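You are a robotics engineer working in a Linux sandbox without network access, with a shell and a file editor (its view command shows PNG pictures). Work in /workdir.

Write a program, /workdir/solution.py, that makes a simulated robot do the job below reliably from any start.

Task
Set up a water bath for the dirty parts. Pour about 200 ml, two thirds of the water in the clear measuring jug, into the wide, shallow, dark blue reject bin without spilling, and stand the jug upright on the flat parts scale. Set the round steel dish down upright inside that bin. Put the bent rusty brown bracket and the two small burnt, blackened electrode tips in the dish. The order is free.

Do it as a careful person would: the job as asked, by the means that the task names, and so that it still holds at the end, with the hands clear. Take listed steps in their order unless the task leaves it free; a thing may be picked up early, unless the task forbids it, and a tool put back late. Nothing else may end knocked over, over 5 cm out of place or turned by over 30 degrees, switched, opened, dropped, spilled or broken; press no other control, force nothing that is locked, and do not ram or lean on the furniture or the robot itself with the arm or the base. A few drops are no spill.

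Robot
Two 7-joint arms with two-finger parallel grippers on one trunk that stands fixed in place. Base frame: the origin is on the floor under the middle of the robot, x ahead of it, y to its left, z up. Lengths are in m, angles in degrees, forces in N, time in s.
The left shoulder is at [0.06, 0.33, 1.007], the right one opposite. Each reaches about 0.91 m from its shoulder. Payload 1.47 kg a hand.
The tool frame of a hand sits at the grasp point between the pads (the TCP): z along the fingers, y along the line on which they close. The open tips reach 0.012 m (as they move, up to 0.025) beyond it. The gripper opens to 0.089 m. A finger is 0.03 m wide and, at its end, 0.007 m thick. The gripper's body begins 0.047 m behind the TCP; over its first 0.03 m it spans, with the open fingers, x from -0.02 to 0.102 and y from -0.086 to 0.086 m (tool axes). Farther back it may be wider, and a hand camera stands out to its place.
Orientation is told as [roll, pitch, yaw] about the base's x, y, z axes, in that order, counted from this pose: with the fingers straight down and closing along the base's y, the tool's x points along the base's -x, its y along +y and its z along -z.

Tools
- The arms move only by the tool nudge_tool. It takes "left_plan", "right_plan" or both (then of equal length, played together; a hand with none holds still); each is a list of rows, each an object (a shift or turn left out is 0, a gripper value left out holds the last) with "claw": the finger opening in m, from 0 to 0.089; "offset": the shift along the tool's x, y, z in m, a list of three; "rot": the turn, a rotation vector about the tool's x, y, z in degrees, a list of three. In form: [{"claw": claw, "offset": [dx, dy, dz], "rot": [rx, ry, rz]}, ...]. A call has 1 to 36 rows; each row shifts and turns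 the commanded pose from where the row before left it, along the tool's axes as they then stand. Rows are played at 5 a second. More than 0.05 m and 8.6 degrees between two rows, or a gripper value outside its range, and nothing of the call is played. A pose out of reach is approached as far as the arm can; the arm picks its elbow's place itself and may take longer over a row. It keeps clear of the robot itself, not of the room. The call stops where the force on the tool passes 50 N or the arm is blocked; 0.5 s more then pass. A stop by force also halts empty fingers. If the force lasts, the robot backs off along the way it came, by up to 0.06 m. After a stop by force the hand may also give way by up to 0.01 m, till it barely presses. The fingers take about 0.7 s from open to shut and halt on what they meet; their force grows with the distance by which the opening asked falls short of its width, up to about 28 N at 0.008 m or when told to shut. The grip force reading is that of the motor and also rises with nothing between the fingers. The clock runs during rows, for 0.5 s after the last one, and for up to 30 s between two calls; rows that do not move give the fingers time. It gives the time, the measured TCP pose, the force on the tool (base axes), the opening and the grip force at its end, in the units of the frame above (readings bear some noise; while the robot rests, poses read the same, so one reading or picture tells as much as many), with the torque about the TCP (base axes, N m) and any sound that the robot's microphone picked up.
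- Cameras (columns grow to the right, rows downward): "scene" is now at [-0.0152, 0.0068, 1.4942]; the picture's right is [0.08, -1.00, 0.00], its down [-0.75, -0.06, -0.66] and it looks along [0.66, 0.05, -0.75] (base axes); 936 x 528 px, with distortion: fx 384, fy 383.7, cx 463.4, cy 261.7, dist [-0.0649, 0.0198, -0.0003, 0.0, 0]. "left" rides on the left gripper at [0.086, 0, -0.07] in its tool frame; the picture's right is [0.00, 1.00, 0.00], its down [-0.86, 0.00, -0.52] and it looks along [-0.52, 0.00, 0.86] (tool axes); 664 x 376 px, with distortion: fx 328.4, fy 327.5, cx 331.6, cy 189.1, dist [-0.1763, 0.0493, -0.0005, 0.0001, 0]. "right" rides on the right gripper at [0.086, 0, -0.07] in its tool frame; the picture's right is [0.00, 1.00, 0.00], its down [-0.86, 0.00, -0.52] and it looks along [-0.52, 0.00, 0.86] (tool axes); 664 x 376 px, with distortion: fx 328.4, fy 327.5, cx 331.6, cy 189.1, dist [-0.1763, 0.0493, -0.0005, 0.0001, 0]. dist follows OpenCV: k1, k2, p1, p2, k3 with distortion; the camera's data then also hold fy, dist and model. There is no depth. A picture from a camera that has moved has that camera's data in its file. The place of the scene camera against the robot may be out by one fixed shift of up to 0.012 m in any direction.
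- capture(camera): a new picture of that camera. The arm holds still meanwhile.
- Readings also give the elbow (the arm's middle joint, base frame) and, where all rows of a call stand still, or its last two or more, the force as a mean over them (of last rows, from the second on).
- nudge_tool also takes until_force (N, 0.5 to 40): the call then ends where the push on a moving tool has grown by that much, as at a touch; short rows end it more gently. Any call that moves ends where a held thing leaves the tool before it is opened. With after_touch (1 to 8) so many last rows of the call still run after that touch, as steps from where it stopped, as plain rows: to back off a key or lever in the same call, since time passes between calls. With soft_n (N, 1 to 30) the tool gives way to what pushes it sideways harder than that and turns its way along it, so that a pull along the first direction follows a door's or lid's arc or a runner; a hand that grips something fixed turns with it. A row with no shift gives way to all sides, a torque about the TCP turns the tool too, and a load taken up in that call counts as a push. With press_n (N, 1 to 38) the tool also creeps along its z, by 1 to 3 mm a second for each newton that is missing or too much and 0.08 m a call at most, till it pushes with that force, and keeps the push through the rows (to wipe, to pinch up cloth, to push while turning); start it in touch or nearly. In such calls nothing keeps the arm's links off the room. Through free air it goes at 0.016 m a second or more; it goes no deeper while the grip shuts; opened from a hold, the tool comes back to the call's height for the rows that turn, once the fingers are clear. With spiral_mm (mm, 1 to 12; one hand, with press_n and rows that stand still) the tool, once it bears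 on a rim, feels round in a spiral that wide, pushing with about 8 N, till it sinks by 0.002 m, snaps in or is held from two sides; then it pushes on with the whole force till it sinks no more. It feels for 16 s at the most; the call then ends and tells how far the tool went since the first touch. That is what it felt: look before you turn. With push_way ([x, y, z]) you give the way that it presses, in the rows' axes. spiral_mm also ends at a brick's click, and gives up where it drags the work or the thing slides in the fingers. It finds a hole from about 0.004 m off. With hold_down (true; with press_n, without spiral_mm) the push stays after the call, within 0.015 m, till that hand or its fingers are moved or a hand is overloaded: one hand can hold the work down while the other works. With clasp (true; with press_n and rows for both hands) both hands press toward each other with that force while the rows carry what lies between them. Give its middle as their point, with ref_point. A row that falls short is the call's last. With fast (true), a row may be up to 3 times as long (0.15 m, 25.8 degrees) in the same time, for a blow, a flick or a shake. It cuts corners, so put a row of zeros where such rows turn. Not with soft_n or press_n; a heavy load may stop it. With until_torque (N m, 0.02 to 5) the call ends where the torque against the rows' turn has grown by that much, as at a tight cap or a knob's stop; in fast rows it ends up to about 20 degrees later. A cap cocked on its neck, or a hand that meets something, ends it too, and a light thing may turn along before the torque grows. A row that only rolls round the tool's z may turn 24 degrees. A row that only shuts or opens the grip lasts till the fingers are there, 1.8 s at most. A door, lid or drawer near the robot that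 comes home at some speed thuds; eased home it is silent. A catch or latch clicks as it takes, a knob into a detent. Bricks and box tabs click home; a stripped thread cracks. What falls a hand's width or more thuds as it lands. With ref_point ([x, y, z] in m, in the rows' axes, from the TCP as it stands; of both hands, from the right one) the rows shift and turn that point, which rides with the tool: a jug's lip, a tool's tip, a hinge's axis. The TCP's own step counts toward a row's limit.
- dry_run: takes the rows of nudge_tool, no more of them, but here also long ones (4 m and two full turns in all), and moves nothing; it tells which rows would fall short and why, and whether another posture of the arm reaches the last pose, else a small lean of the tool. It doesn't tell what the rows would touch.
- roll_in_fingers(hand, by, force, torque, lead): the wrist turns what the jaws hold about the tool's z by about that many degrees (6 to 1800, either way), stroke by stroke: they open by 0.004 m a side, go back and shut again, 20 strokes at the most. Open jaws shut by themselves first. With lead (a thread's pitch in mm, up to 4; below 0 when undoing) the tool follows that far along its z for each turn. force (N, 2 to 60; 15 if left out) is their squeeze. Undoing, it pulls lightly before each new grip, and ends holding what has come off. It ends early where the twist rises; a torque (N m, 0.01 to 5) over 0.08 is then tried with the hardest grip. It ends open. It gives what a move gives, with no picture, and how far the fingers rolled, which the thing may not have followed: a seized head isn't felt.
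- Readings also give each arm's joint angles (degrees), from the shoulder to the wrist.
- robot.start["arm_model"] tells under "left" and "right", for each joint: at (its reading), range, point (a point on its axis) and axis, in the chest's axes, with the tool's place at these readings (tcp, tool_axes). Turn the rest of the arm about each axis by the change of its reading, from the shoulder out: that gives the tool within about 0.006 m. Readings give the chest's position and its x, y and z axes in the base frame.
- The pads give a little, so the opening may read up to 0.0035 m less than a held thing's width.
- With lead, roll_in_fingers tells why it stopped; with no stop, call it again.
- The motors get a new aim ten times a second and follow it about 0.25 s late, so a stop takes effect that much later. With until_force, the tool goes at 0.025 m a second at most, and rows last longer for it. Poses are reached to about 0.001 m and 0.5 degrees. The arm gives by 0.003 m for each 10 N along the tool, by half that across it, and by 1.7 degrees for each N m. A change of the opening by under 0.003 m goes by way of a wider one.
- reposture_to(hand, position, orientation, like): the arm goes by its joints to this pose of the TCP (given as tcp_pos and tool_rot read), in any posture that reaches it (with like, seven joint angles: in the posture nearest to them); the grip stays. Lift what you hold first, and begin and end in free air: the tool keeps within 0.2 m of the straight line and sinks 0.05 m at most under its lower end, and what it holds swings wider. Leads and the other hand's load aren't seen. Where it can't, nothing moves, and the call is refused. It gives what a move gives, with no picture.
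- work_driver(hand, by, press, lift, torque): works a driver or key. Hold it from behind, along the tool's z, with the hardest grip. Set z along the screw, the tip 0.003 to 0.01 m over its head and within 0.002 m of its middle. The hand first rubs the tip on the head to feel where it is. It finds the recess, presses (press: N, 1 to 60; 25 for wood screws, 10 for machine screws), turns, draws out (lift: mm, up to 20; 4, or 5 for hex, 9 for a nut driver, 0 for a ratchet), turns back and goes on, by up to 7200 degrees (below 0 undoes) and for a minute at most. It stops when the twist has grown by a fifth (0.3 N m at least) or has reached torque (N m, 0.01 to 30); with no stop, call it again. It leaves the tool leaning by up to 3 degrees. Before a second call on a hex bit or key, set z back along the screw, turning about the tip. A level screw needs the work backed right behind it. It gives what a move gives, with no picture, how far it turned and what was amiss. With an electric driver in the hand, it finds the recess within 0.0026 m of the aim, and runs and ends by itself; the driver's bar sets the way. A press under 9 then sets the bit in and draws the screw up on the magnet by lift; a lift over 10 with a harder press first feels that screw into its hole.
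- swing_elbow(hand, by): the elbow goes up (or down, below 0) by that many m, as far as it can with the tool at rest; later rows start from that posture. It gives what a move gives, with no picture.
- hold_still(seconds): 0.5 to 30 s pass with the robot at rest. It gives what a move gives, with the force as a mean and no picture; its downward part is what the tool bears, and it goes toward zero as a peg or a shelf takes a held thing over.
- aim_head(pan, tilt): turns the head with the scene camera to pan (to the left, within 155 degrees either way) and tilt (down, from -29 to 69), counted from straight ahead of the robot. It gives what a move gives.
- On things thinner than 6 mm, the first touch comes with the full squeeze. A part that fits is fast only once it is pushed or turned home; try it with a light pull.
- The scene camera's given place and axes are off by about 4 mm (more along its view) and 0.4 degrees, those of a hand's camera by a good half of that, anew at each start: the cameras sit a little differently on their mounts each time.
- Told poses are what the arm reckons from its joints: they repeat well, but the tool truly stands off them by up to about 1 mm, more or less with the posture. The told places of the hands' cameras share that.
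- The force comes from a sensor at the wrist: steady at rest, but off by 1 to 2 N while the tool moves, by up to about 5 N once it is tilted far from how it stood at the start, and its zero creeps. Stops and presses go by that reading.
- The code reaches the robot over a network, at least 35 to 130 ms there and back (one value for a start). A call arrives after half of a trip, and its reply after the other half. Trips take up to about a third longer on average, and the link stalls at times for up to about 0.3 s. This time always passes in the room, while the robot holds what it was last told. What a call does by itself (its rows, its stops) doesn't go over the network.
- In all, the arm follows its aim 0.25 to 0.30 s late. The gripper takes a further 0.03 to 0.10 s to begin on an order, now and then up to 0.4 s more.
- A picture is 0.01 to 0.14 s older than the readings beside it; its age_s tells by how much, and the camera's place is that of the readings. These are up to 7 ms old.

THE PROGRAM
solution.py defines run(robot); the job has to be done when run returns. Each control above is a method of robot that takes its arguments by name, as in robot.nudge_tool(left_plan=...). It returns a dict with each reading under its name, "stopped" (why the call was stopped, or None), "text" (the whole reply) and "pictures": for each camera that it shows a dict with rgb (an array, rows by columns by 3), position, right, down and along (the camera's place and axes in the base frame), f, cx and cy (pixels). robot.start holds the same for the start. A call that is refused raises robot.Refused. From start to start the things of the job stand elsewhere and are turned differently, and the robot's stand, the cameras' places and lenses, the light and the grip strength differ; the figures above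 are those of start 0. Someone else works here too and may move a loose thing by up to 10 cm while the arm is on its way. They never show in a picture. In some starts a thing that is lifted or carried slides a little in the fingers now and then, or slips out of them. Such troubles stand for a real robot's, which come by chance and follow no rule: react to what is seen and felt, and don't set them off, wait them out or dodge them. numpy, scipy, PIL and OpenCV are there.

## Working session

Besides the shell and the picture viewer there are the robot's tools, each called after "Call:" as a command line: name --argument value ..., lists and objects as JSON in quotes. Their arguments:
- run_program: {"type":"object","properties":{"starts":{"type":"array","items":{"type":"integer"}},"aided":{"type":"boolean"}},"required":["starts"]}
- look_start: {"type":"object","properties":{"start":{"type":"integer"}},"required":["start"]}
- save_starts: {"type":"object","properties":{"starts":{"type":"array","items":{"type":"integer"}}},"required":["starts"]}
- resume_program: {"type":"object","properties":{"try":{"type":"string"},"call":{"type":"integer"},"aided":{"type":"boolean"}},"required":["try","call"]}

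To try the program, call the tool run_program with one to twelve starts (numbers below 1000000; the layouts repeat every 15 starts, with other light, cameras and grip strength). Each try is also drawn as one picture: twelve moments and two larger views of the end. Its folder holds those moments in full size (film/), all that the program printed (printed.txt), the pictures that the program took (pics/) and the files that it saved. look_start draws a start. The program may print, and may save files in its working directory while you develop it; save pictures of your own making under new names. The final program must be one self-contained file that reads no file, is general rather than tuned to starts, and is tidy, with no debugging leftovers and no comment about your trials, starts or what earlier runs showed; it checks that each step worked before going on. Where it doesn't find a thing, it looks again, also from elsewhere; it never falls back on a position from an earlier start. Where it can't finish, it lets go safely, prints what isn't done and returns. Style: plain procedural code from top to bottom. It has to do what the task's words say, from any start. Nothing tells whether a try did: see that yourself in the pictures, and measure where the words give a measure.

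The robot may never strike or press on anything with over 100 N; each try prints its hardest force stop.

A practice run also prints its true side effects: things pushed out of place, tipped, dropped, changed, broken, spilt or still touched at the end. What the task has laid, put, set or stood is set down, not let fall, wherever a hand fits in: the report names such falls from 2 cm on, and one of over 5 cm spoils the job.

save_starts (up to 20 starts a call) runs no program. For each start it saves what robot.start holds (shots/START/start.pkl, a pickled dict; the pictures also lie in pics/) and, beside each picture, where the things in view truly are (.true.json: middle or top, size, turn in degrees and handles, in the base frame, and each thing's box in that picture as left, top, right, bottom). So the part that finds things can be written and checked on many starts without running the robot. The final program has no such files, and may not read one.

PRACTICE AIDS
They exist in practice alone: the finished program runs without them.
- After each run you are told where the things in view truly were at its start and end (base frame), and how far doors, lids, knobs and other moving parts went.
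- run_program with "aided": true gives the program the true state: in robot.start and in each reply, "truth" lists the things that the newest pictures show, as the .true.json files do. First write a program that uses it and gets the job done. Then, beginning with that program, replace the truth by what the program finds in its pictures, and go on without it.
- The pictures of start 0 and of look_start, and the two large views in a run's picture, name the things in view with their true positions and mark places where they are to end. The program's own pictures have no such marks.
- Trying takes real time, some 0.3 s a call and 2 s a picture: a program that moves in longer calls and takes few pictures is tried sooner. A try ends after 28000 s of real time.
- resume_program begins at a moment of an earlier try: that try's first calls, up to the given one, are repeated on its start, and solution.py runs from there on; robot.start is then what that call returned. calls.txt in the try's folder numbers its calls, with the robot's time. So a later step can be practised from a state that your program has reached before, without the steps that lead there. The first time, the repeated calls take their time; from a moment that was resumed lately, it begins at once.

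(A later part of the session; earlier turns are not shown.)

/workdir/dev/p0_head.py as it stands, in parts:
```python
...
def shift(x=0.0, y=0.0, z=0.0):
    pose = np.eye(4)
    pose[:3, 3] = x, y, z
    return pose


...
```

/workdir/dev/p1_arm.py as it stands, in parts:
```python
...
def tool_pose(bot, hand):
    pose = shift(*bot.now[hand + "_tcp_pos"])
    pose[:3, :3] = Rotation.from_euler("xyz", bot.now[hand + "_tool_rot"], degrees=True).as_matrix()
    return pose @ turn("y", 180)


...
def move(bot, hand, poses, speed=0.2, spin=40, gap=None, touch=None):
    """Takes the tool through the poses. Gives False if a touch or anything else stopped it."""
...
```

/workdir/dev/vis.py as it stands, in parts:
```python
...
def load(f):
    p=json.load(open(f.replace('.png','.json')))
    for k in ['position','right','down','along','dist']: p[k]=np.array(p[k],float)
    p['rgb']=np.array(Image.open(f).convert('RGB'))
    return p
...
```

Call:
run_program --starts '[39,45,46,47,48,64,50,52]' --aided true

```text
start 39: the program ran to its end; ended at 118 s after 64 calls; force stops 0; side effects: none; picture: runs/016_start39/film.png
truly, at the start (base frame, m): measuring jug middle [0.534, -0.11, 0.972], turned 152.0 degrees; blue reject bin middle [0.616, 0.174, 0.95], turned -110.0 degrees; parts scale pan top [0.592, -0.304, 0.918], turned 90.0 degrees; steel parts dish middle [0.588, 0.489, 0.921], turned 8.0 degrees; reject bin top [0.616, 0.174, 0.904], turned -110.0 degrees; bent rusty bracket middle [0.9, 0.336, 0.911], turned -32.0 degrees; burnt electrode tip middle [0.464, 0.527, 0.909], turned -145.0 degrees; burnt electrode tip middle [0.485, 0.731, 0.909], turned 93.0 degrees
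truly, at the end (base frame, m): measuring jug middle [0.583, -0.286, 0.99], turned 115.0 degrees; blue reject bin middle [0.616, 0.174, 0.95], turned -110.0 degrees; parts scale pan top [0.592, -0.304, 0.918], turned 90.0 degrees; steel parts dish middle [0.588, 0.489, 0.921], turned 8.0 degrees; reject bin top [0.616, 0.174, 0.904], turned -110.0 degrees; bent rusty bracket middle [0.9, 0.336, 0.911], turned -32.0 degrees; burnt electrode tip middle [0.464, 0.527, 0.909], turned -145.0 degrees; burnt electrode tip middle [0.485, 0.731, 0.909], turned 93.0 degrees; parts scale middle [0.61, -0.304, 0.909], turned 90.0 degrees; parts scale tare button middle [0.696, -0.249, 0.919], slid to -0.0 (shut 0.0, open 0.002); spanner middle [0.87, -0.334, 0.904], turned 160.0 degrees
truly, parts that move: parts scale tare button slides from 0 (shut) to 2 (open) mm: -0 at the start, -0 to -0 on the way, -0 at the end
True
clock 118.1 pictures 18 water 95

start 45: the program ran to its end; ended at 120 s after 63 calls; force stops 0; side effects: none; picture: runs/016_start45/film.png
truly, at the start (base frame, m): measuring jug middle [0.67, -0.281, 0.972], turned 46.0 degrees; blue reject bin middle [0.659, -0.05, 0.95], turned -90.0 degrees; parts scale pan top [0.642, -0.5, 0.918], turned 90.0 degrees; steel parts dish middle [0.749, 0.303, 0.921], turned -133.0 degrees; reject bin top [0.659, -0.05, 0.904], turned -90.0 degrees; bent rusty bracket middle [0.569, 0.41, 0.911], turned 8.0 degrees; burnt electrode tip middle [0.747, 0.446, 0.909], turned 48.0 degrees; burnt electrode tip middle [0.724, 0.506, 0.909], turned -165.0 degrees
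truly, at the end (base frame, m): measuring jug middle [0.647, -0.484, 0.99], turned 66.0 degrees; blue reject bin middle [0.659, -0.05, 0.95], turned -89.0 degrees; parts scale pan top [0.642, -0.5, 0.918], turned 90.0 degrees; steel parts dish middle [0.749, 0.303, 0.921], turned -133.0 degrees; reject bin top [0.659, -0.05, 0.904], turned -89.0 degrees; bent rusty bracket middle [0.569, 0.41, 0.911], turned 8.0 degrees; burnt electrode tip middle [0.747, 0.446, 0.909], turned 48.0 degrees; burnt electrode tip middle [0.724, 0.506, 0.909], turned -165.0 degrees; parts scale middle [0.66, -0.5, 0.909], turned 90.0 degrees; parts scale tare button middle [0.746, -0.445, 0.919], slid to -0.0 (shut 0.0, open 0.002); spanner middle [0.92, -0.54, 0.904], turned 160.0 degrees
truly, parts that move: parts scale tare button slides from 0 (shut) to 2 (open) mm: -0 at the start, -0 to -0 on the way, -0 at the end
True
clock 119.8 pictures 18 water 92

start 46: the program ran to its end; ended at 74 s after 42 calls; force stops 0; side effects: jug tipped; spilled 268 ml or g; jug was dropped, not set down; something was spilt; picture: runs/016_start46/film.png
truly, at the start (base frame, m): measuring jug middle [0.68, 0.274, 0.972], turned -122.0 degrees; blue reject bin middle [0.427, 0.497, 0.95], turned -25.0 degrees; parts scale pan top [0.783, 0.124, 0.918], turned 135.0 degrees; steel parts dish middle [0.223, 0.668, 0.921], turned 135.0 degrees; reject bin top [0.427, 0.497, 0.904], turned -25.0 degrees
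truly, at the end (base frame, m): measuring jug middle [0.256, 0.039, 0.241], turned 95.0 degrees; blue reject bin middle [0.424, 0.499, 0.95], turned -25.0 degrees; parts scale pan top [0.783, 0.124, 0.918], turned 135.0 degrees; steel parts dish middle [0.223, 0.668, 0.921], turned 135.0 degrees; reject bin top [0.424, 0.499, 0.904], turned -25.0 degrees; bent rusty bracket middle [0.266, 0.967, 0.911], turned -10.0 degrees; burnt electrode tip middle [-0.014, 0.734, 0.909], turned -115.0 degrees; burnt electrode tip middle [0.132, 0.814, 0.909], turned 32.0 degrees; parts scale tare button middle [0.818, 0.237, 0.919], slid to -0.0 (shut 0.0, open 0.002); parts scale middle [0.796, 0.137, 0.909], turned 135.0 degrees
truly, parts that move: parts scale tare button slides from 0 (shut) to 2 (open) mm: -0 at the start, -0 to -0 on the way, -0 at the end
Traceback (most recent call last):
  File "solution.py", line 1454, in run
    try: _run(robot)
         ~~~~^^^^^^^
  File "solution.py", line 1465, in _run
    survey(bot); serve_jug(bot); print(jug_is_served(bot))
                 ~~~~~~~~~^^^^^
  File "solution.py", line 1130, in serve_jug
    pour(bot, hand)
    ~~~~^^^^^^^^^^^
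  File "solution.py", line 1083, in pour
    move_freely(bot, hand, jug_path(start, lip, grip, 3), speed=0.12, spin=30)
    ~~~~~~~~~~~^^^^^^^^^^^^^^^^^^^^^^^^^^^^^^^^^^^^^^^^^^^^^^^^^^^^^^^^^^^^^^^
  File "solution.py", line 262, in move_freely
    raise Trouble(f"the {hand} hand was {bot.now['stopped']}")
<run_path>.Trouble: the left hand was stopped in row 1 (left hand): the held thing left the tool; the commanded pose is now the measured one

clock 73.7 pictures 11 water 300

start 47: the program ran to its end; ended at 120 s after 64 calls; force stops 0; side effects: none; picture: runs/016_start47/film.png
truly, at the start (base frame, m): measuring jug middle [0.58, -0.247, 0.972], turned 168.0 degrees; blue reject bin middle [0.671, 0.101, 0.95], turned 110.0 degrees; parts scale pan top [0.642, -0.43, 0.918], turned 90.0 degrees; steel parts dish middle [0.63, 0.35, 0.921], turned 90.0 degrees; reject bin top [0.671, 0.101, 0.904], turned 110.0 degrees; bent rusty bracket middle [0.817, 0.386, 0.911], turned 47.0 degrees; burnt electrode tip middle [0.702, 0.45, 0.909], turned 10.0 degrees; burnt electrode tip middle [0.641, 0.666, 0.909], turned 142.0 degrees
truly, at the end (base frame, m): measuring jug middle [0.637, -0.413, 0.99], turned 112.0 degrees; blue reject bin middle [0.671, 0.101, 0.95], turned 110.0 degrees; parts scale pan top [0.642, -0.43, 0.918], turned 90.0 degrees; steel parts dish middle [0.63, 0.35, 0.921], turned 90.0 degrees; reject bin top [0.671, 0.101, 0.904], turned 110.0 degrees; bent rusty bracket middle [0.817, 0.386, 0.911], turned 47.0 degrees; burnt electrode tip middle [0.702, 0.45, 0.909], turned 10.0 degrees; burnt electrode tip middle [0.641, 0.666, 0.909], turned 142.0 degrees; parts scale middle [0.66, -0.43, 0.909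], turned 90.0 degrees; parts scale tare button middle [0.746, -0.375, 0.919], slid to -0.0 (shut 0.0, open 0.002); spanner middle [0.92, -0.47, 0.904], turned 160.0 degrees
truly, parts that move: parts scale tare button slides from 0 (shut) to 2 (open) mm: -0 at the start, -0 to -0 on the way, -0 at the end
True
clock 120.0 pictures 18 water 89

start 48: the program ran to its end; ended at 115 s after 62 calls; force stops 0; side effects: none; picture: runs/016_start48/film.png
truly, at the start (base frame, m): measuring jug middle [0.561, -0.34, 0.972], turned -1.0 degrees; blue reject bin middle [0.641, -0.109, 0.95], turned -108.0 degrees; parts scale pan top [0.642, -0.561, 0.918], turned 90.0 degrees; steel parts dish middle [0.609, 0.22, 0.921], turned -106.0 degrees; reject bin top [0.641, -0.109, 0.904], turned -108.0 degrees; bent rusty bracket middle [0.829, 0.16, 0.911], turned -174.0 degrees; burnt electrode tip middle [0.749, 0.42, 0.909], turned 81.0 degrees; burnt electrode tip middle [0.55, 0.581, 0.909], turned 43.0 degrees
truly, at the end (base frame, m): measuring jug middle [0.659, -0.562, 0.99], turned -20.0 degrees; blue reject bin middle [0.641, -0.109, 0.95], turned -108.0 degrees; parts scale pan top [0.642, -0.561, 0.918], turned 90.0 degrees; steel parts dish middle [0.609, 0.22, 0.921], turned -106.0 degrees; reject bin top [0.641, -0.109, 0.904], turned -108.0 degrees; bent rusty bracket middle [0.829, 0.16, 0.911], turned -174.0 degrees; burnt electrode tip middle [0.749, 0.42, 0.909], turned 81.0 degrees; burnt electrode tip middle [0.55, 0.581, 0.909], turned 43.0 degrees; parts scale middle [0.66, -0.561, 0.909], turned 90.0 degrees; parts scale tare button middle [0.746, -0.506, 0.919], slid to -0.0 (shut 0.0, open 0.002); spanner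 middle [0.92, -0.601, 0.904], turned 160.0 degrees; rubber mallet middle [0.88, -0.87, 0.929], turned 98.0 degrees
truly, parts that move: parts scale tare button slides from 0 (shut) to 2 (open) mm: -0 at the start, -0 to -0 on the way, -0 at the end
True
clock 115.0 pictures 18 water 93

start 64: the program ran to its end; ended at 119 s after 64 calls; force stops 0; side effects: none; picture: runs/016_start64/film.png
truly, at the start (base frame, m): measuring jug middle [0.662, -0.104, 0.972], turned 15.0 degrees; blue reject bin middle [0.692, 0.218, 0.95], turned 89.0 degrees; parts scale pan top [0.692, -0.328, 0.918], turned 90.0 degrees; steel parts dish middle [0.613, 0.465, 0.921], turned 3.0 degrees; reject bin top [0.692, 0.218, 0.904], turned 89.0 degrees; bent rusty bracket middle [0.796, 0.459, 0.911], turned -153.0 degrees; burnt electrode tip middle [0.642, 0.581, 0.909], turned -107.0 degrees; burnt electrode tip middle [0.611, 0.762, 0.909], turned 160.0 degrees; parts scale middle [0.71, -0.328, 0.909], turned 90.0 degrees
truly, at the end (base frame, m): measuring jug middle [0.711, -0.331, 0.99], turned -15.0 degrees; blue reject bin middle [0.692, 0.218, 0.95], turned 89.0 degrees; parts scale pan top [0.692, -0.328, 0.918], turned 90.0 degrees; steel parts dish middle [0.613, 0.465, 0.921], turned 3.0 degrees; reject bin top [0.692, 0.218, 0.904], turned 89.0 degrees; bent rusty bracket middle [0.796, 0.459, 0.911], turned -153.0 degrees; burnt electrode tip middle [0.642, 0.581, 0.909], turned -107.0 degrees; burnt electrode tip middle [0.611, 0.762, 0.909], turned 160.0 degrees; parts scale middle [0.71, -0.328, 0.909], turned 90.0 degrees; parts scale tare button middle [0.796, -0.273, 0.919], slid to -0.0 (shut 0.0, open 0.002); spanner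 middle [0.97, -0.368, 0.904], turned 160.0 degrees
truly, parts that move: parts scale tare button slides from 0 (shut) to 2 (open) mm: -0 at the start, -0 to -0 on the way, -0 at the end
True
clock 118.9 pictures 18 water 96

start 50: the program ran to its end; ended at 122 s after 65 calls; force stops 0; side effects: none; picture: runs/016_start50/film.png
truly, at the start (base frame, m): measuring jug middle [0.503, -0.261, 0.972], turned -179.0 degrees; blue reject bin middle [0.59, 0.012, 0.95], turned -96.0 degrees; parts scale pan top [0.554, -0.43, 0.918], turned 90.0 degrees; steel parts dish middle [0.614, 0.355, 0.921], turned -76.0 degrees; reject bin top [0.59, 0.012, 0.904], turned -96.0 degrees; bent rusty bracket middle [0.818, 0.421, 0.911], turned 64.0 degrees; burnt electrode tip middle [0.444, 0.364, 0.909], turned 70.0 degrees; burnt electrode tip middle [0.462, 0.671, 0.909], turned -9.0 degrees
truly, at the end (base frame, m): measuring jug middle [0.544, -0.416, 0.99], turned 122.0 degrees; blue reject bin middle [0.59, 0.012, 0.95], turned -96.0 degrees; parts scale pan top [0.554, -0.43, 0.918], turned 90.0 degrees; steel parts dish middle [0.614, 0.355, 0.921], turned -76.0 degrees; reject bin top [0.59, 0.012, 0.904], turned -96.0 degrees; bent rusty bracket middle [0.818, 0.421, 0.911], turned 64.0 degrees; burnt electrode tip middle [0.444, 0.364, 0.909], turned 70.0 degrees; burnt electrode tip middle [0.462, 0.671, 0.909], turned -9.0 degrees; parts scale middle [0.572, -0.43, 0.909], turned 90.0 degrees; parts scale tare button middle [0.658, -0.375, 0.919], slid to -0.0 (shut 0.0, open 0.002); spanner middle [0.832, -0.47, 0.904], turned 160.0 degrees
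truly, parts that move: parts scale tare button slides from 0 (shut) to 2 (open) mm: -0 at the start, -0 to -0 on the way, -0 at the end
True
clock 121.8 pictures 18 water 92

start 52: the program ran to its end; ended at 77 s after 42 calls; force stops 0; side effects: none; picture: runs/016_start52/film.png
truly, at the start (base frame, m): measuring jug middle [0.517, -0.33, 0.972], turned -164.0 degrees; blue reject bin middle [0.512, 0.05, 0.95], turned 180.0 degrees; parts scale pan top [0.592, -0.544, 0.918], turned 90.0 degrees; steel parts dish middle [0.739, 0.242, 0.921], turned -123.0 degrees; reject bin top [0.512, 0.05, 0.904], turned 180.0 degrees; bent rusty bracket middle [0.819, 0.434, 0.911], turned 68.0 degrees; burnt electrode tip middle [0.462, 0.566, 0.909], turned 140.0 degrees; burnt electrode tip middle [0.689, 0.56, 0.909], turned 55.0 degrees
truly, at the end (base frame, m): measuring jug middle [0.447, -0.269, 0.972], turned 175.0 degrees; blue reject bin middle [0.512, 0.05, 0.95], turned 180.0 degrees; parts scale pan top [0.592, -0.544, 0.918], turned 90.0 degrees; steel parts dish middle [0.739, 0.242, 0.921], turned -123.0 degrees; reject bin top [0.512, 0.05, 0.904], turned 180.0 degrees; bent rusty bracket middle [0.819, 0.434, 0.911], turned 68.0 degrees; burnt electrode tip middle [0.462, 0.566, 0.909], turned 140.0 degrees; burnt electrode tip middle [0.689, 0.56, 0.909], turned 55.0 degrees; parts scale middle [0.61, -0.544, 0.909], turned 90.0 degrees; parts scale tare button middle [0.696, -0.489, 0.919], slid to -0.0 (shut 0.0, open 0.002)
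truly, parts that move: parts scale tare button slides from 0 (shut) to 2 (open) mm: -0 at the start, -0 to -0 on the way, -0 at the end
Traceback (most recent call last):
  File "solution.py", line 1454, in run
    try: _run(robot)
         ~~~~^^^^^^^
  File "solution.py", line 1465, in _run
    survey(bot); serve_jug(bot); print(jug_is_served(bot))
                 ~~~~~~~~~^^^^^
  File "solution.py", line 1127, in serve_jug
    move_freely(bot, hand, [lifted(bot, hand, start, height) for height in (0.07, rise)], speed=0.08)
    ~~~~~~~~~~~^^^^^^^^^^^^^^^^^^^^^^^^^^^^^^^^^^^^^^^^^^^^^^^^^^^^^^^^^^^^^^^^^^^^^^^^^^^^^^^^^^^^^^
  File "solution.py", line 262, in move_freely
    raise Trouble(f"the {hand} hand was {bot.now['stopped']}")
<run_path>.Trouble: the right hand was stopped in row 10 (right hand): the held thing left the tool; the commanded pose is now the measured one

clock 76.7 pictures 11 water 300
```

```bash
cd /workdir; for s in 46 52; do tail -8 runs/016_start$s/trace.txt | cut -c1-220; tail -6 runs/016_start$s/calls.txt; done; cd dev; python - <<'EOF'
import json
for s in (46,52,39):
  L=json.load(open(f'/workdir/runs/016_start{s}/log.json'))
  h='left' if s==46 else 'right'
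  for l in L[8:]:
    n=l['now']; t=[t for t in l['truth'] if t['name']=='measuring jug']
    print(s,l['tag'],n['clock'],n[h+'_tcp_pos'],n[h+'_finger_gap'],n[h+'_grip_force'],t and (t[0]['centre'],t[0]['tilt'],t[0]['foot_top_z']))
EOF
```

```text
  63.7    refind jug True [  0.689   0.285 236.   ] on bench err 2mm yaw -2 | 0.65@0 0.65@0 0.65@0 0.65@0 0.0s
  67.3    move  off [-0. -0. -0.] tcp [0.632 0.279 1.025] z [ 0.11 -0.49 -0.87] gap 0.0355 F [0.3, 0.4, 0.5] q [-6, 15, 0, 94, 32, 70, -102]
  68.6    shut 0.0078
  68.6    GRASPED jug tcp [0.632 0.279 1.025] z [ 0.11 -0.49 -0.87] gap 0.0078 F [1.3, 1.1, 1.2] q [-6, 15, 0, 94, 32, 71, -101]
  68.6 look #9 left peek<serve_jug
  72.7 look #10 left peek<serve_jug
  72.7    plan pour into the bin: cost 0.05
  73.7    move the held thing left the tool; the commanded p off [ 0.272 -0.152 -0.026] tcp [0.605 0.281 1.185] z [ 0.11 -0.48 -0.87] gap 0.0 F [0.3, 0.6, 0.4] q [-8, 12, 0, 72, 30, 92, -91]
37 68.6 s nudge_tool
38 68.7 s capture
39 70.0 s nudge_tool
40 72.7 s nudge_tool
41 72.8 s capture
42 73.7 s nudge_tool
  64.7    refind jug True [  0.529  -0.33  196.   ] on bench err 6mm yaw 0 | 0.67@0 0.67@0 0.67@0 0.67@0 0.0s
  66.6 look #9 right grasp<outer
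  66.6    refind jug True [  0.529  -0.33  196.   ] on bench err 6mm yaw 0 | 0.67@0 0.67@0 0.67@0 0.67@0 0.0s
  70.5    move  off [-0.    -0.001 -0.   ] tcp [ 0.482 -0.299  1.019] z [-0.09 -0.25 -0.96] gap 0.0355 F [-0.1, 0.2, 0.4] q [15, -4, -3, 113, -14, 80, 140]
  71.8    shut 0.0065
  71.8    GRASPED jug tcp [ 0.482 -0.299  1.018] z [-0.09 -0.25 -0.96] gap 0.0065 F [0.6, -0.7, 0.5] q [15, -4, -3, 113, -14, 80, 139]
  71.8 look #10 right peek<serve_jug
  76.7    move the held thing left the tool; the commanded p off [-0.001  0.    -0.025] tcp [ 0.481 -0.299  1.154] z [-0.09 -0.25 -0.96] gap 0.0 F [-0.4, 0.1, 0.9] q [15, -2, -2, 88, -13, 102, 135]
37 66.8 s capture
38 70.5 s nudge_tool
39 71.8 s nudge_tool
40 71.9 s capture
41 74.1 s nudge_tool
42 76.7 s nudge_tool
46 grasp<outer 63.7 [0.6345, 0.2802, 1.0891] 0.0355 0.1 ([0.68, 0.274, 0.972], 0, [0.9, 1.045])
46 peek<serve_jug 68.6 [0.632, 0.2794, 1.0248] 0.0078 28.1 ([0.678, 0.271, 0.973], 1, [0.9, 1.046])
46 peek<serve_jug 72.7 [0.6049, 0.2814, 1.1838] 0.0 22.5 ([0.548, 0.292, 1.007], 21, [0.915, 1.098])
52 grasp<outer 64.7 [0.487, -0.2919, 1.0841] 0.0355 0.0 ([0.517, -0.33, 0.972], 0, [0.9, 1.045])
52 grasp<outer 66.6 [0.487, -0.2918, 1.0842] 0.0355 0.1 ([0.517, -0.33, 0.972], 0, [0.9, 1.045])
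52 peek<serve_jug 71.8 [0.4818, -0.299, 1.0185] 0.0065 20.8 ([0.513, -0.334, 0.973], 1, [0.899, 1.047])
39 grasp<outer 63.6 [0.4933, -0.138, 1.0899] 0.036 0.1 ([0.534, -0.11, 0.972], 0, [0.9, 1.045])
39 peek<serve_jug 68.4 [0.4968, -0.1395, 1.0246] 0.0079 24.9 ([0.533, -0.11, 0.973], 0, [0.9, 1.046])
39 peek<serve_jug 72.3 [0.4955, -0.14, 1.1855] 0.0079 25.1 ([0.533, -0.111, 1.134], 1, [1.06, 1.208])
39 bin_has_moved<outer 79.2 [0.5341, 0.257, 1.2125] 0.0079 25.1 ([0.568, 0.292, 1.157], 40, [1.046, 1.269])
39 peek<pour 79.2 [0.5341, 0.257, 1.2125] 0.0079 25.1 ([0.568, 0.292, 1.157], 40, [1.046, 1.269])
39 peek<pour 82.2 [0.5415, 0.24, 1.1641] 0.0079 24.8 ([0.57, 0.287, 1.116], 54, [1.003, 1.229])
39 peek<pour 92.5 [0.5509, 0.2149, 1.1405] 0.0079 24.9 ([0.574, 0.274, 1.106], 73, [1.003, 1.21])
39 peek<pour 96.3 [0.5355, 0.2554, 1.211] 0.0076 25.4 ([0.569, 0.291, 1.157], 40, [1.045, 1.268])
39 stand_jug<serve_jug 105.6 [0.5365, -0.2859, 1.102] 0.0076 24.2 ([0.585, -0.285, 1.044], 3, [0.967, 1.121])
39 view_from<jug_is_served 118.1 [0.5428, -0.3096, 1.1197] 0.0888 0.1 ([0.583, -0.286, 0.99], 0, [0.918, 1.063])
```

View /workdir/runs/016_start46/film.png

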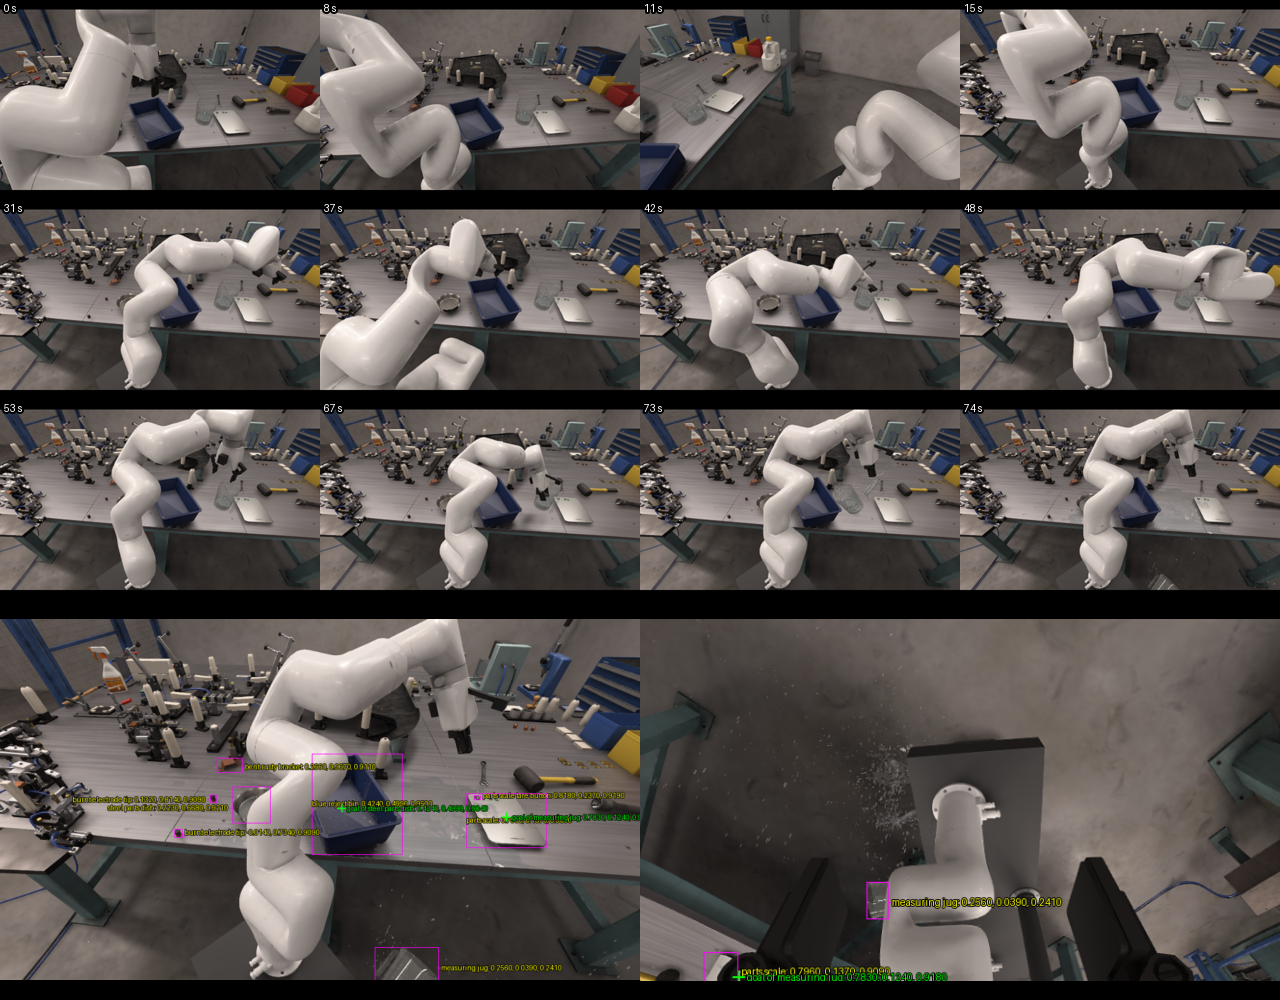

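```bash
cd /workdir/dev; cat p0_head.py p1_arm.py p2_see.py p3_find.py p4_job.py > ../solution.py; cat >> ../solution.py <<'EOF'

def run(robot):
    bot = SimpleNamespace(robot=robot, now=robot.start, load=None)
    hand = "right"
    def show():
        r = bot.now; T = {t['name']: t for t in r.get('truth') or []}; j = T.get('measuring jug')
        print(r['clock'], r[hand + '_tcp_pos'], 'gap', r[hand + '_finger_gap'], r[hand + '_grip_force'], 'F', r[hand + '_ft_force'], r[hand + '_wrist_torque'], 'true', j and (j['tilt'], j['centre'], round(r[hand + '_tcp_pos'][2] - j['centre'][2], 3)), r['stopped'])
    bot.now = robot.capture(camera=hand); show()
    start = tool_pose(bot, hand)
    for k in range(1, 17):
        move(bot, hand, [shift(z=0.01 * k) @ start], speed=0.06); show()
EOF
```

```text
(no output)
```

Call:
resume_program --try "016_start52" --call 39 --aided true

```text
start 52: the program crashed; ended at 72 s after 1 calls; force stops 0; side effects: jug is still touched; picture: runs/017_start52/film.png
truly, at the start (base frame, m): measuring jug middle [0.517, -0.33, 0.972], turned -164.0 degrees; blue reject bin middle [0.512, 0.05, 0.95], turned 180.0 degrees; parts scale pan top [0.592, -0.544, 0.918], turned 90.0 degrees; steel parts dish middle [0.739, 0.242, 0.921], turned -123.0 degrees; reject bin top [0.512, 0.05, 0.904], turned 180.0 degrees; bent rusty bracket middle [0.819, 0.434, 0.911], turned 68.0 degrees; burnt electrode tip middle [0.462, 0.566, 0.909], turned 140.0 degrees; burnt electrode tip middle [0.689, 0.56, 0.909], turned 55.0 degrees
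truly, at the end (base frame, m): measuring jug middle [0.513, -0.334, 0.973], turned -170.0 degrees; blue reject bin middle [0.512, 0.05, 0.95], turned 180.0 degrees; steel parts dish middle [0.739, 0.242, 0.921], turned -123.0 degrees; reject bin top [0.512, 0.05, 0.904], turned 180.0 degrees; bent rusty bracket middle [0.819, 0.434, 0.911], turned 68.0 degrees; burnt electrode tip middle [0.462, 0.566, 0.909], turned 140.0 degrees; burnt electrode tip middle [0.689, 0.56, 0.909], turned 55.0 degrees; parts scale middle [0.61, -0.544, 0.909], turned 90.0 degrees
truly, parts that move: parts scale tare button slides from 0 (shut) to 2 (open) mm: -0 at the start, -0 to -0 on the way, -0 at the end
Traceback (most recent call last):
  File "solution.py", line 1379, in run
    bot.now = robot.capture(camera=hand); show()
                                          ~~~~^^
  File "solution.py", line 1378, in show
    print(r['clock'], r[hand + '_tcp_pos'], 'gap', r[hand + '_finger_gap'], r[hand + '_grip_force'], 'F', r[hand + '_ft_force'], r[hand + '_wrist_torque'], 'true', j and (j['tilt'], j['centre'], round(r[hand + '_tcp_pos'][2] - j['centre'][2], 3)), r['stopped'])
          ~^^^^^^^^^
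KeyError: 'clock'
```

```bash
cd /workdir; sed -i 's/    bot.now = robot.capture(camera=hand); show()/    robot.capture(camera=hand)/' solution.py
```

```text
(no output)
```

Call:
resume_program --try "016_start52" --call 39 --aided true

```text
start 52: the program ran to its end; ended at 86 s after 17 calls; force stops 0; side effects: jug is still touched; picture: runs/018_start52/film.png
truly, at the start (base frame, m): measuring jug middle [0.517, -0.33, 0.972], turned -164.0 degrees; blue reject bin middle [0.512, 0.05, 0.95], turned 180.0 degrees; parts scale pan top [0.592, -0.544, 0.918], turned 90.0 degrees; steel parts dish middle [0.739, 0.242, 0.921], turned -123.0 degrees; reject bin top [0.512, 0.05, 0.904], turned 180.0 degrees; bent rusty bracket middle [0.819, 0.434, 0.911], turned 68.0 degrees; burnt electrode tip middle [0.462, 0.566, 0.909], turned 140.0 degrees; burnt electrode tip middle [0.689, 0.56, 0.909], turned 55.0 degrees
truly, at the end (base frame, m): measuring jug middle [0.513, -0.334, 1.133], turned -170.0 degrees; blue reject bin middle [0.512, 0.05, 0.95], turned 180.0 degrees; parts scale pan top [0.592, -0.544, 0.918], turned 90.0 degrees; steel parts dish middle [0.739, 0.242, 0.921], turned -123.0 degrees; reject bin top [0.512, 0.05, 0.904], turned 180.0 degrees; bent rusty bracket middle [0.819, 0.434, 0.911], turned 68.0 degrees; burnt electrode tip middle [0.462, 0.566, 0.909], turned 140.0 degrees; burnt electrode tip middle [0.689, 0.56, 0.909], turned 55.0 degrees; parts scale middle [0.61, -0.544, 0.909], turned 90.0 degrees; parts scale tare button middle [0.696, -0.489, 0.919], slid to -0.0 (shut 0.0, open 0.002)
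truly, parts that move: parts scale tare button slides from 0 (shut) to 2 (open) mm: -0 at the start, -0 to -0 on the way, -0 at the end
72.8 [0.4807, -0.2991, 1.0276] gap 0.0065 20.6 F [-0.3, -0.2, -4.3] [0.15, 0.18, 0.01] true (1, [0.512, -0.334, 0.982], 0.046) None
73.6 [0.4824, -0.2984, 1.0393] gap 0.0065 21.3 F [0.2, 0.1, -4.1] [0.15, 0.2, 0.02] true (1, [0.514, -0.334, 0.994], 0.045) None
74.5 [0.4821, -0.2989, 1.0488] gap 0.0065 20.8 F [-0.2, 0.1, -4.3] [0.1, 0.17, 0.01] true (1, [0.513, -0.334, 1.003], 0.046) None
75.3 [0.4814, -0.2991, 1.0582] gap 0.0065 21.4 F [0.1, 0.2, -4.4] [0.11, 0.22, 0.02] true (1, [0.512, -0.335, 1.013], 0.045) None
76.2 [0.4815, -0.2985, 1.0687] gap 0.0065 20.7 F [-0.3, 0.1, -4.6] [0.16, 0.18, 0.04] true (1, [0.513, -0.334, 1.023], 0.046) None
77.0 [0.4817, -0.2984, 1.0785] gap 0.0065 20.1 F [-0.3, 0.2, -4.4] [0.12, 0.19, 0.01] true (1, [0.513, -0.334, 1.033], 0.046) None
77.9 [0.4822, -0.2991, 1.0888] gap 0.0065 20.6 F [-0.4, 0.0, -4.5] [0.23, 0.17, 0.05] true (1, [0.513, -0.334, 1.043], 0.046) None
78.7 [0.481, -0.2991, 1.098] gap 0.0065 20.7 F [-0.2, 0.0, -4.7] [0.14, 0.17, 0.02] true (1, [0.512, -0.335, 1.053], 0.045) None
79.6 [0.4824, -0.2992, 1.1092] gap 0.0065 21.0 F [-0.3, 0.0, -4.0] [0.15, 0.15, 0.02] true (1, [0.514, -0.334, 1.064], 0.045) None
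80.5 [0.4811, -0.2983, 1.1179] gap 0.0065 20.2 F [-0.2, 0.2, -4.2] [0.12, 0.19, 0.02] true (1, [0.513, -0.333, 1.072], 0.046) None
81.3 [0.4822, -0.2998, 1.1285] gap 0.0065 20.9 F [-0.2, 0.2, -4.3] [0.11, 0.15, 0.02] true (1, [0.513, -0.335, 1.083], 0.046) None
82.2 [0.4814, -0.2988, 1.1383] gap 0.0065 20.4 F [-0.2, -0.1, -4.2] [0.18, 0.18, 0.02] true (1, [0.512, -0.334, 1.093], 0.045) None
83.0 [0.4819, -0.2983, 1.1486] gap 0.0065 21.2 F [-0.1, 0.3, -4.4] [0.09, 0.19, 0.02] true (1, [0.513, -0.334, 1.103], 0.046) None
83.9 [0.4817, -0.2999, 1.1589] gap 0.0065 20.9 F [-0.3, 0.1, -4.3] [0.13, 0.16, 0.03] true (1, [0.513, -0.335, 1.113], 0.046) None
84.7 [0.4812, -0.2982, 1.1678] gap 0.0065 20.8 F [-0.7, 0.0, -4.5] [0.14, 0.12, 0.03] true (1, [0.512, -0.334, 1.123], 0.045) None
85.6 [0.4824, -0.2991, 1.1777] gap 0.0065 21.0 F [0.3, 0.3, -4.8] [0.07, 0.24, 0.01] true (1, [0.514, -0.334, 1.132], 0.046) None
```

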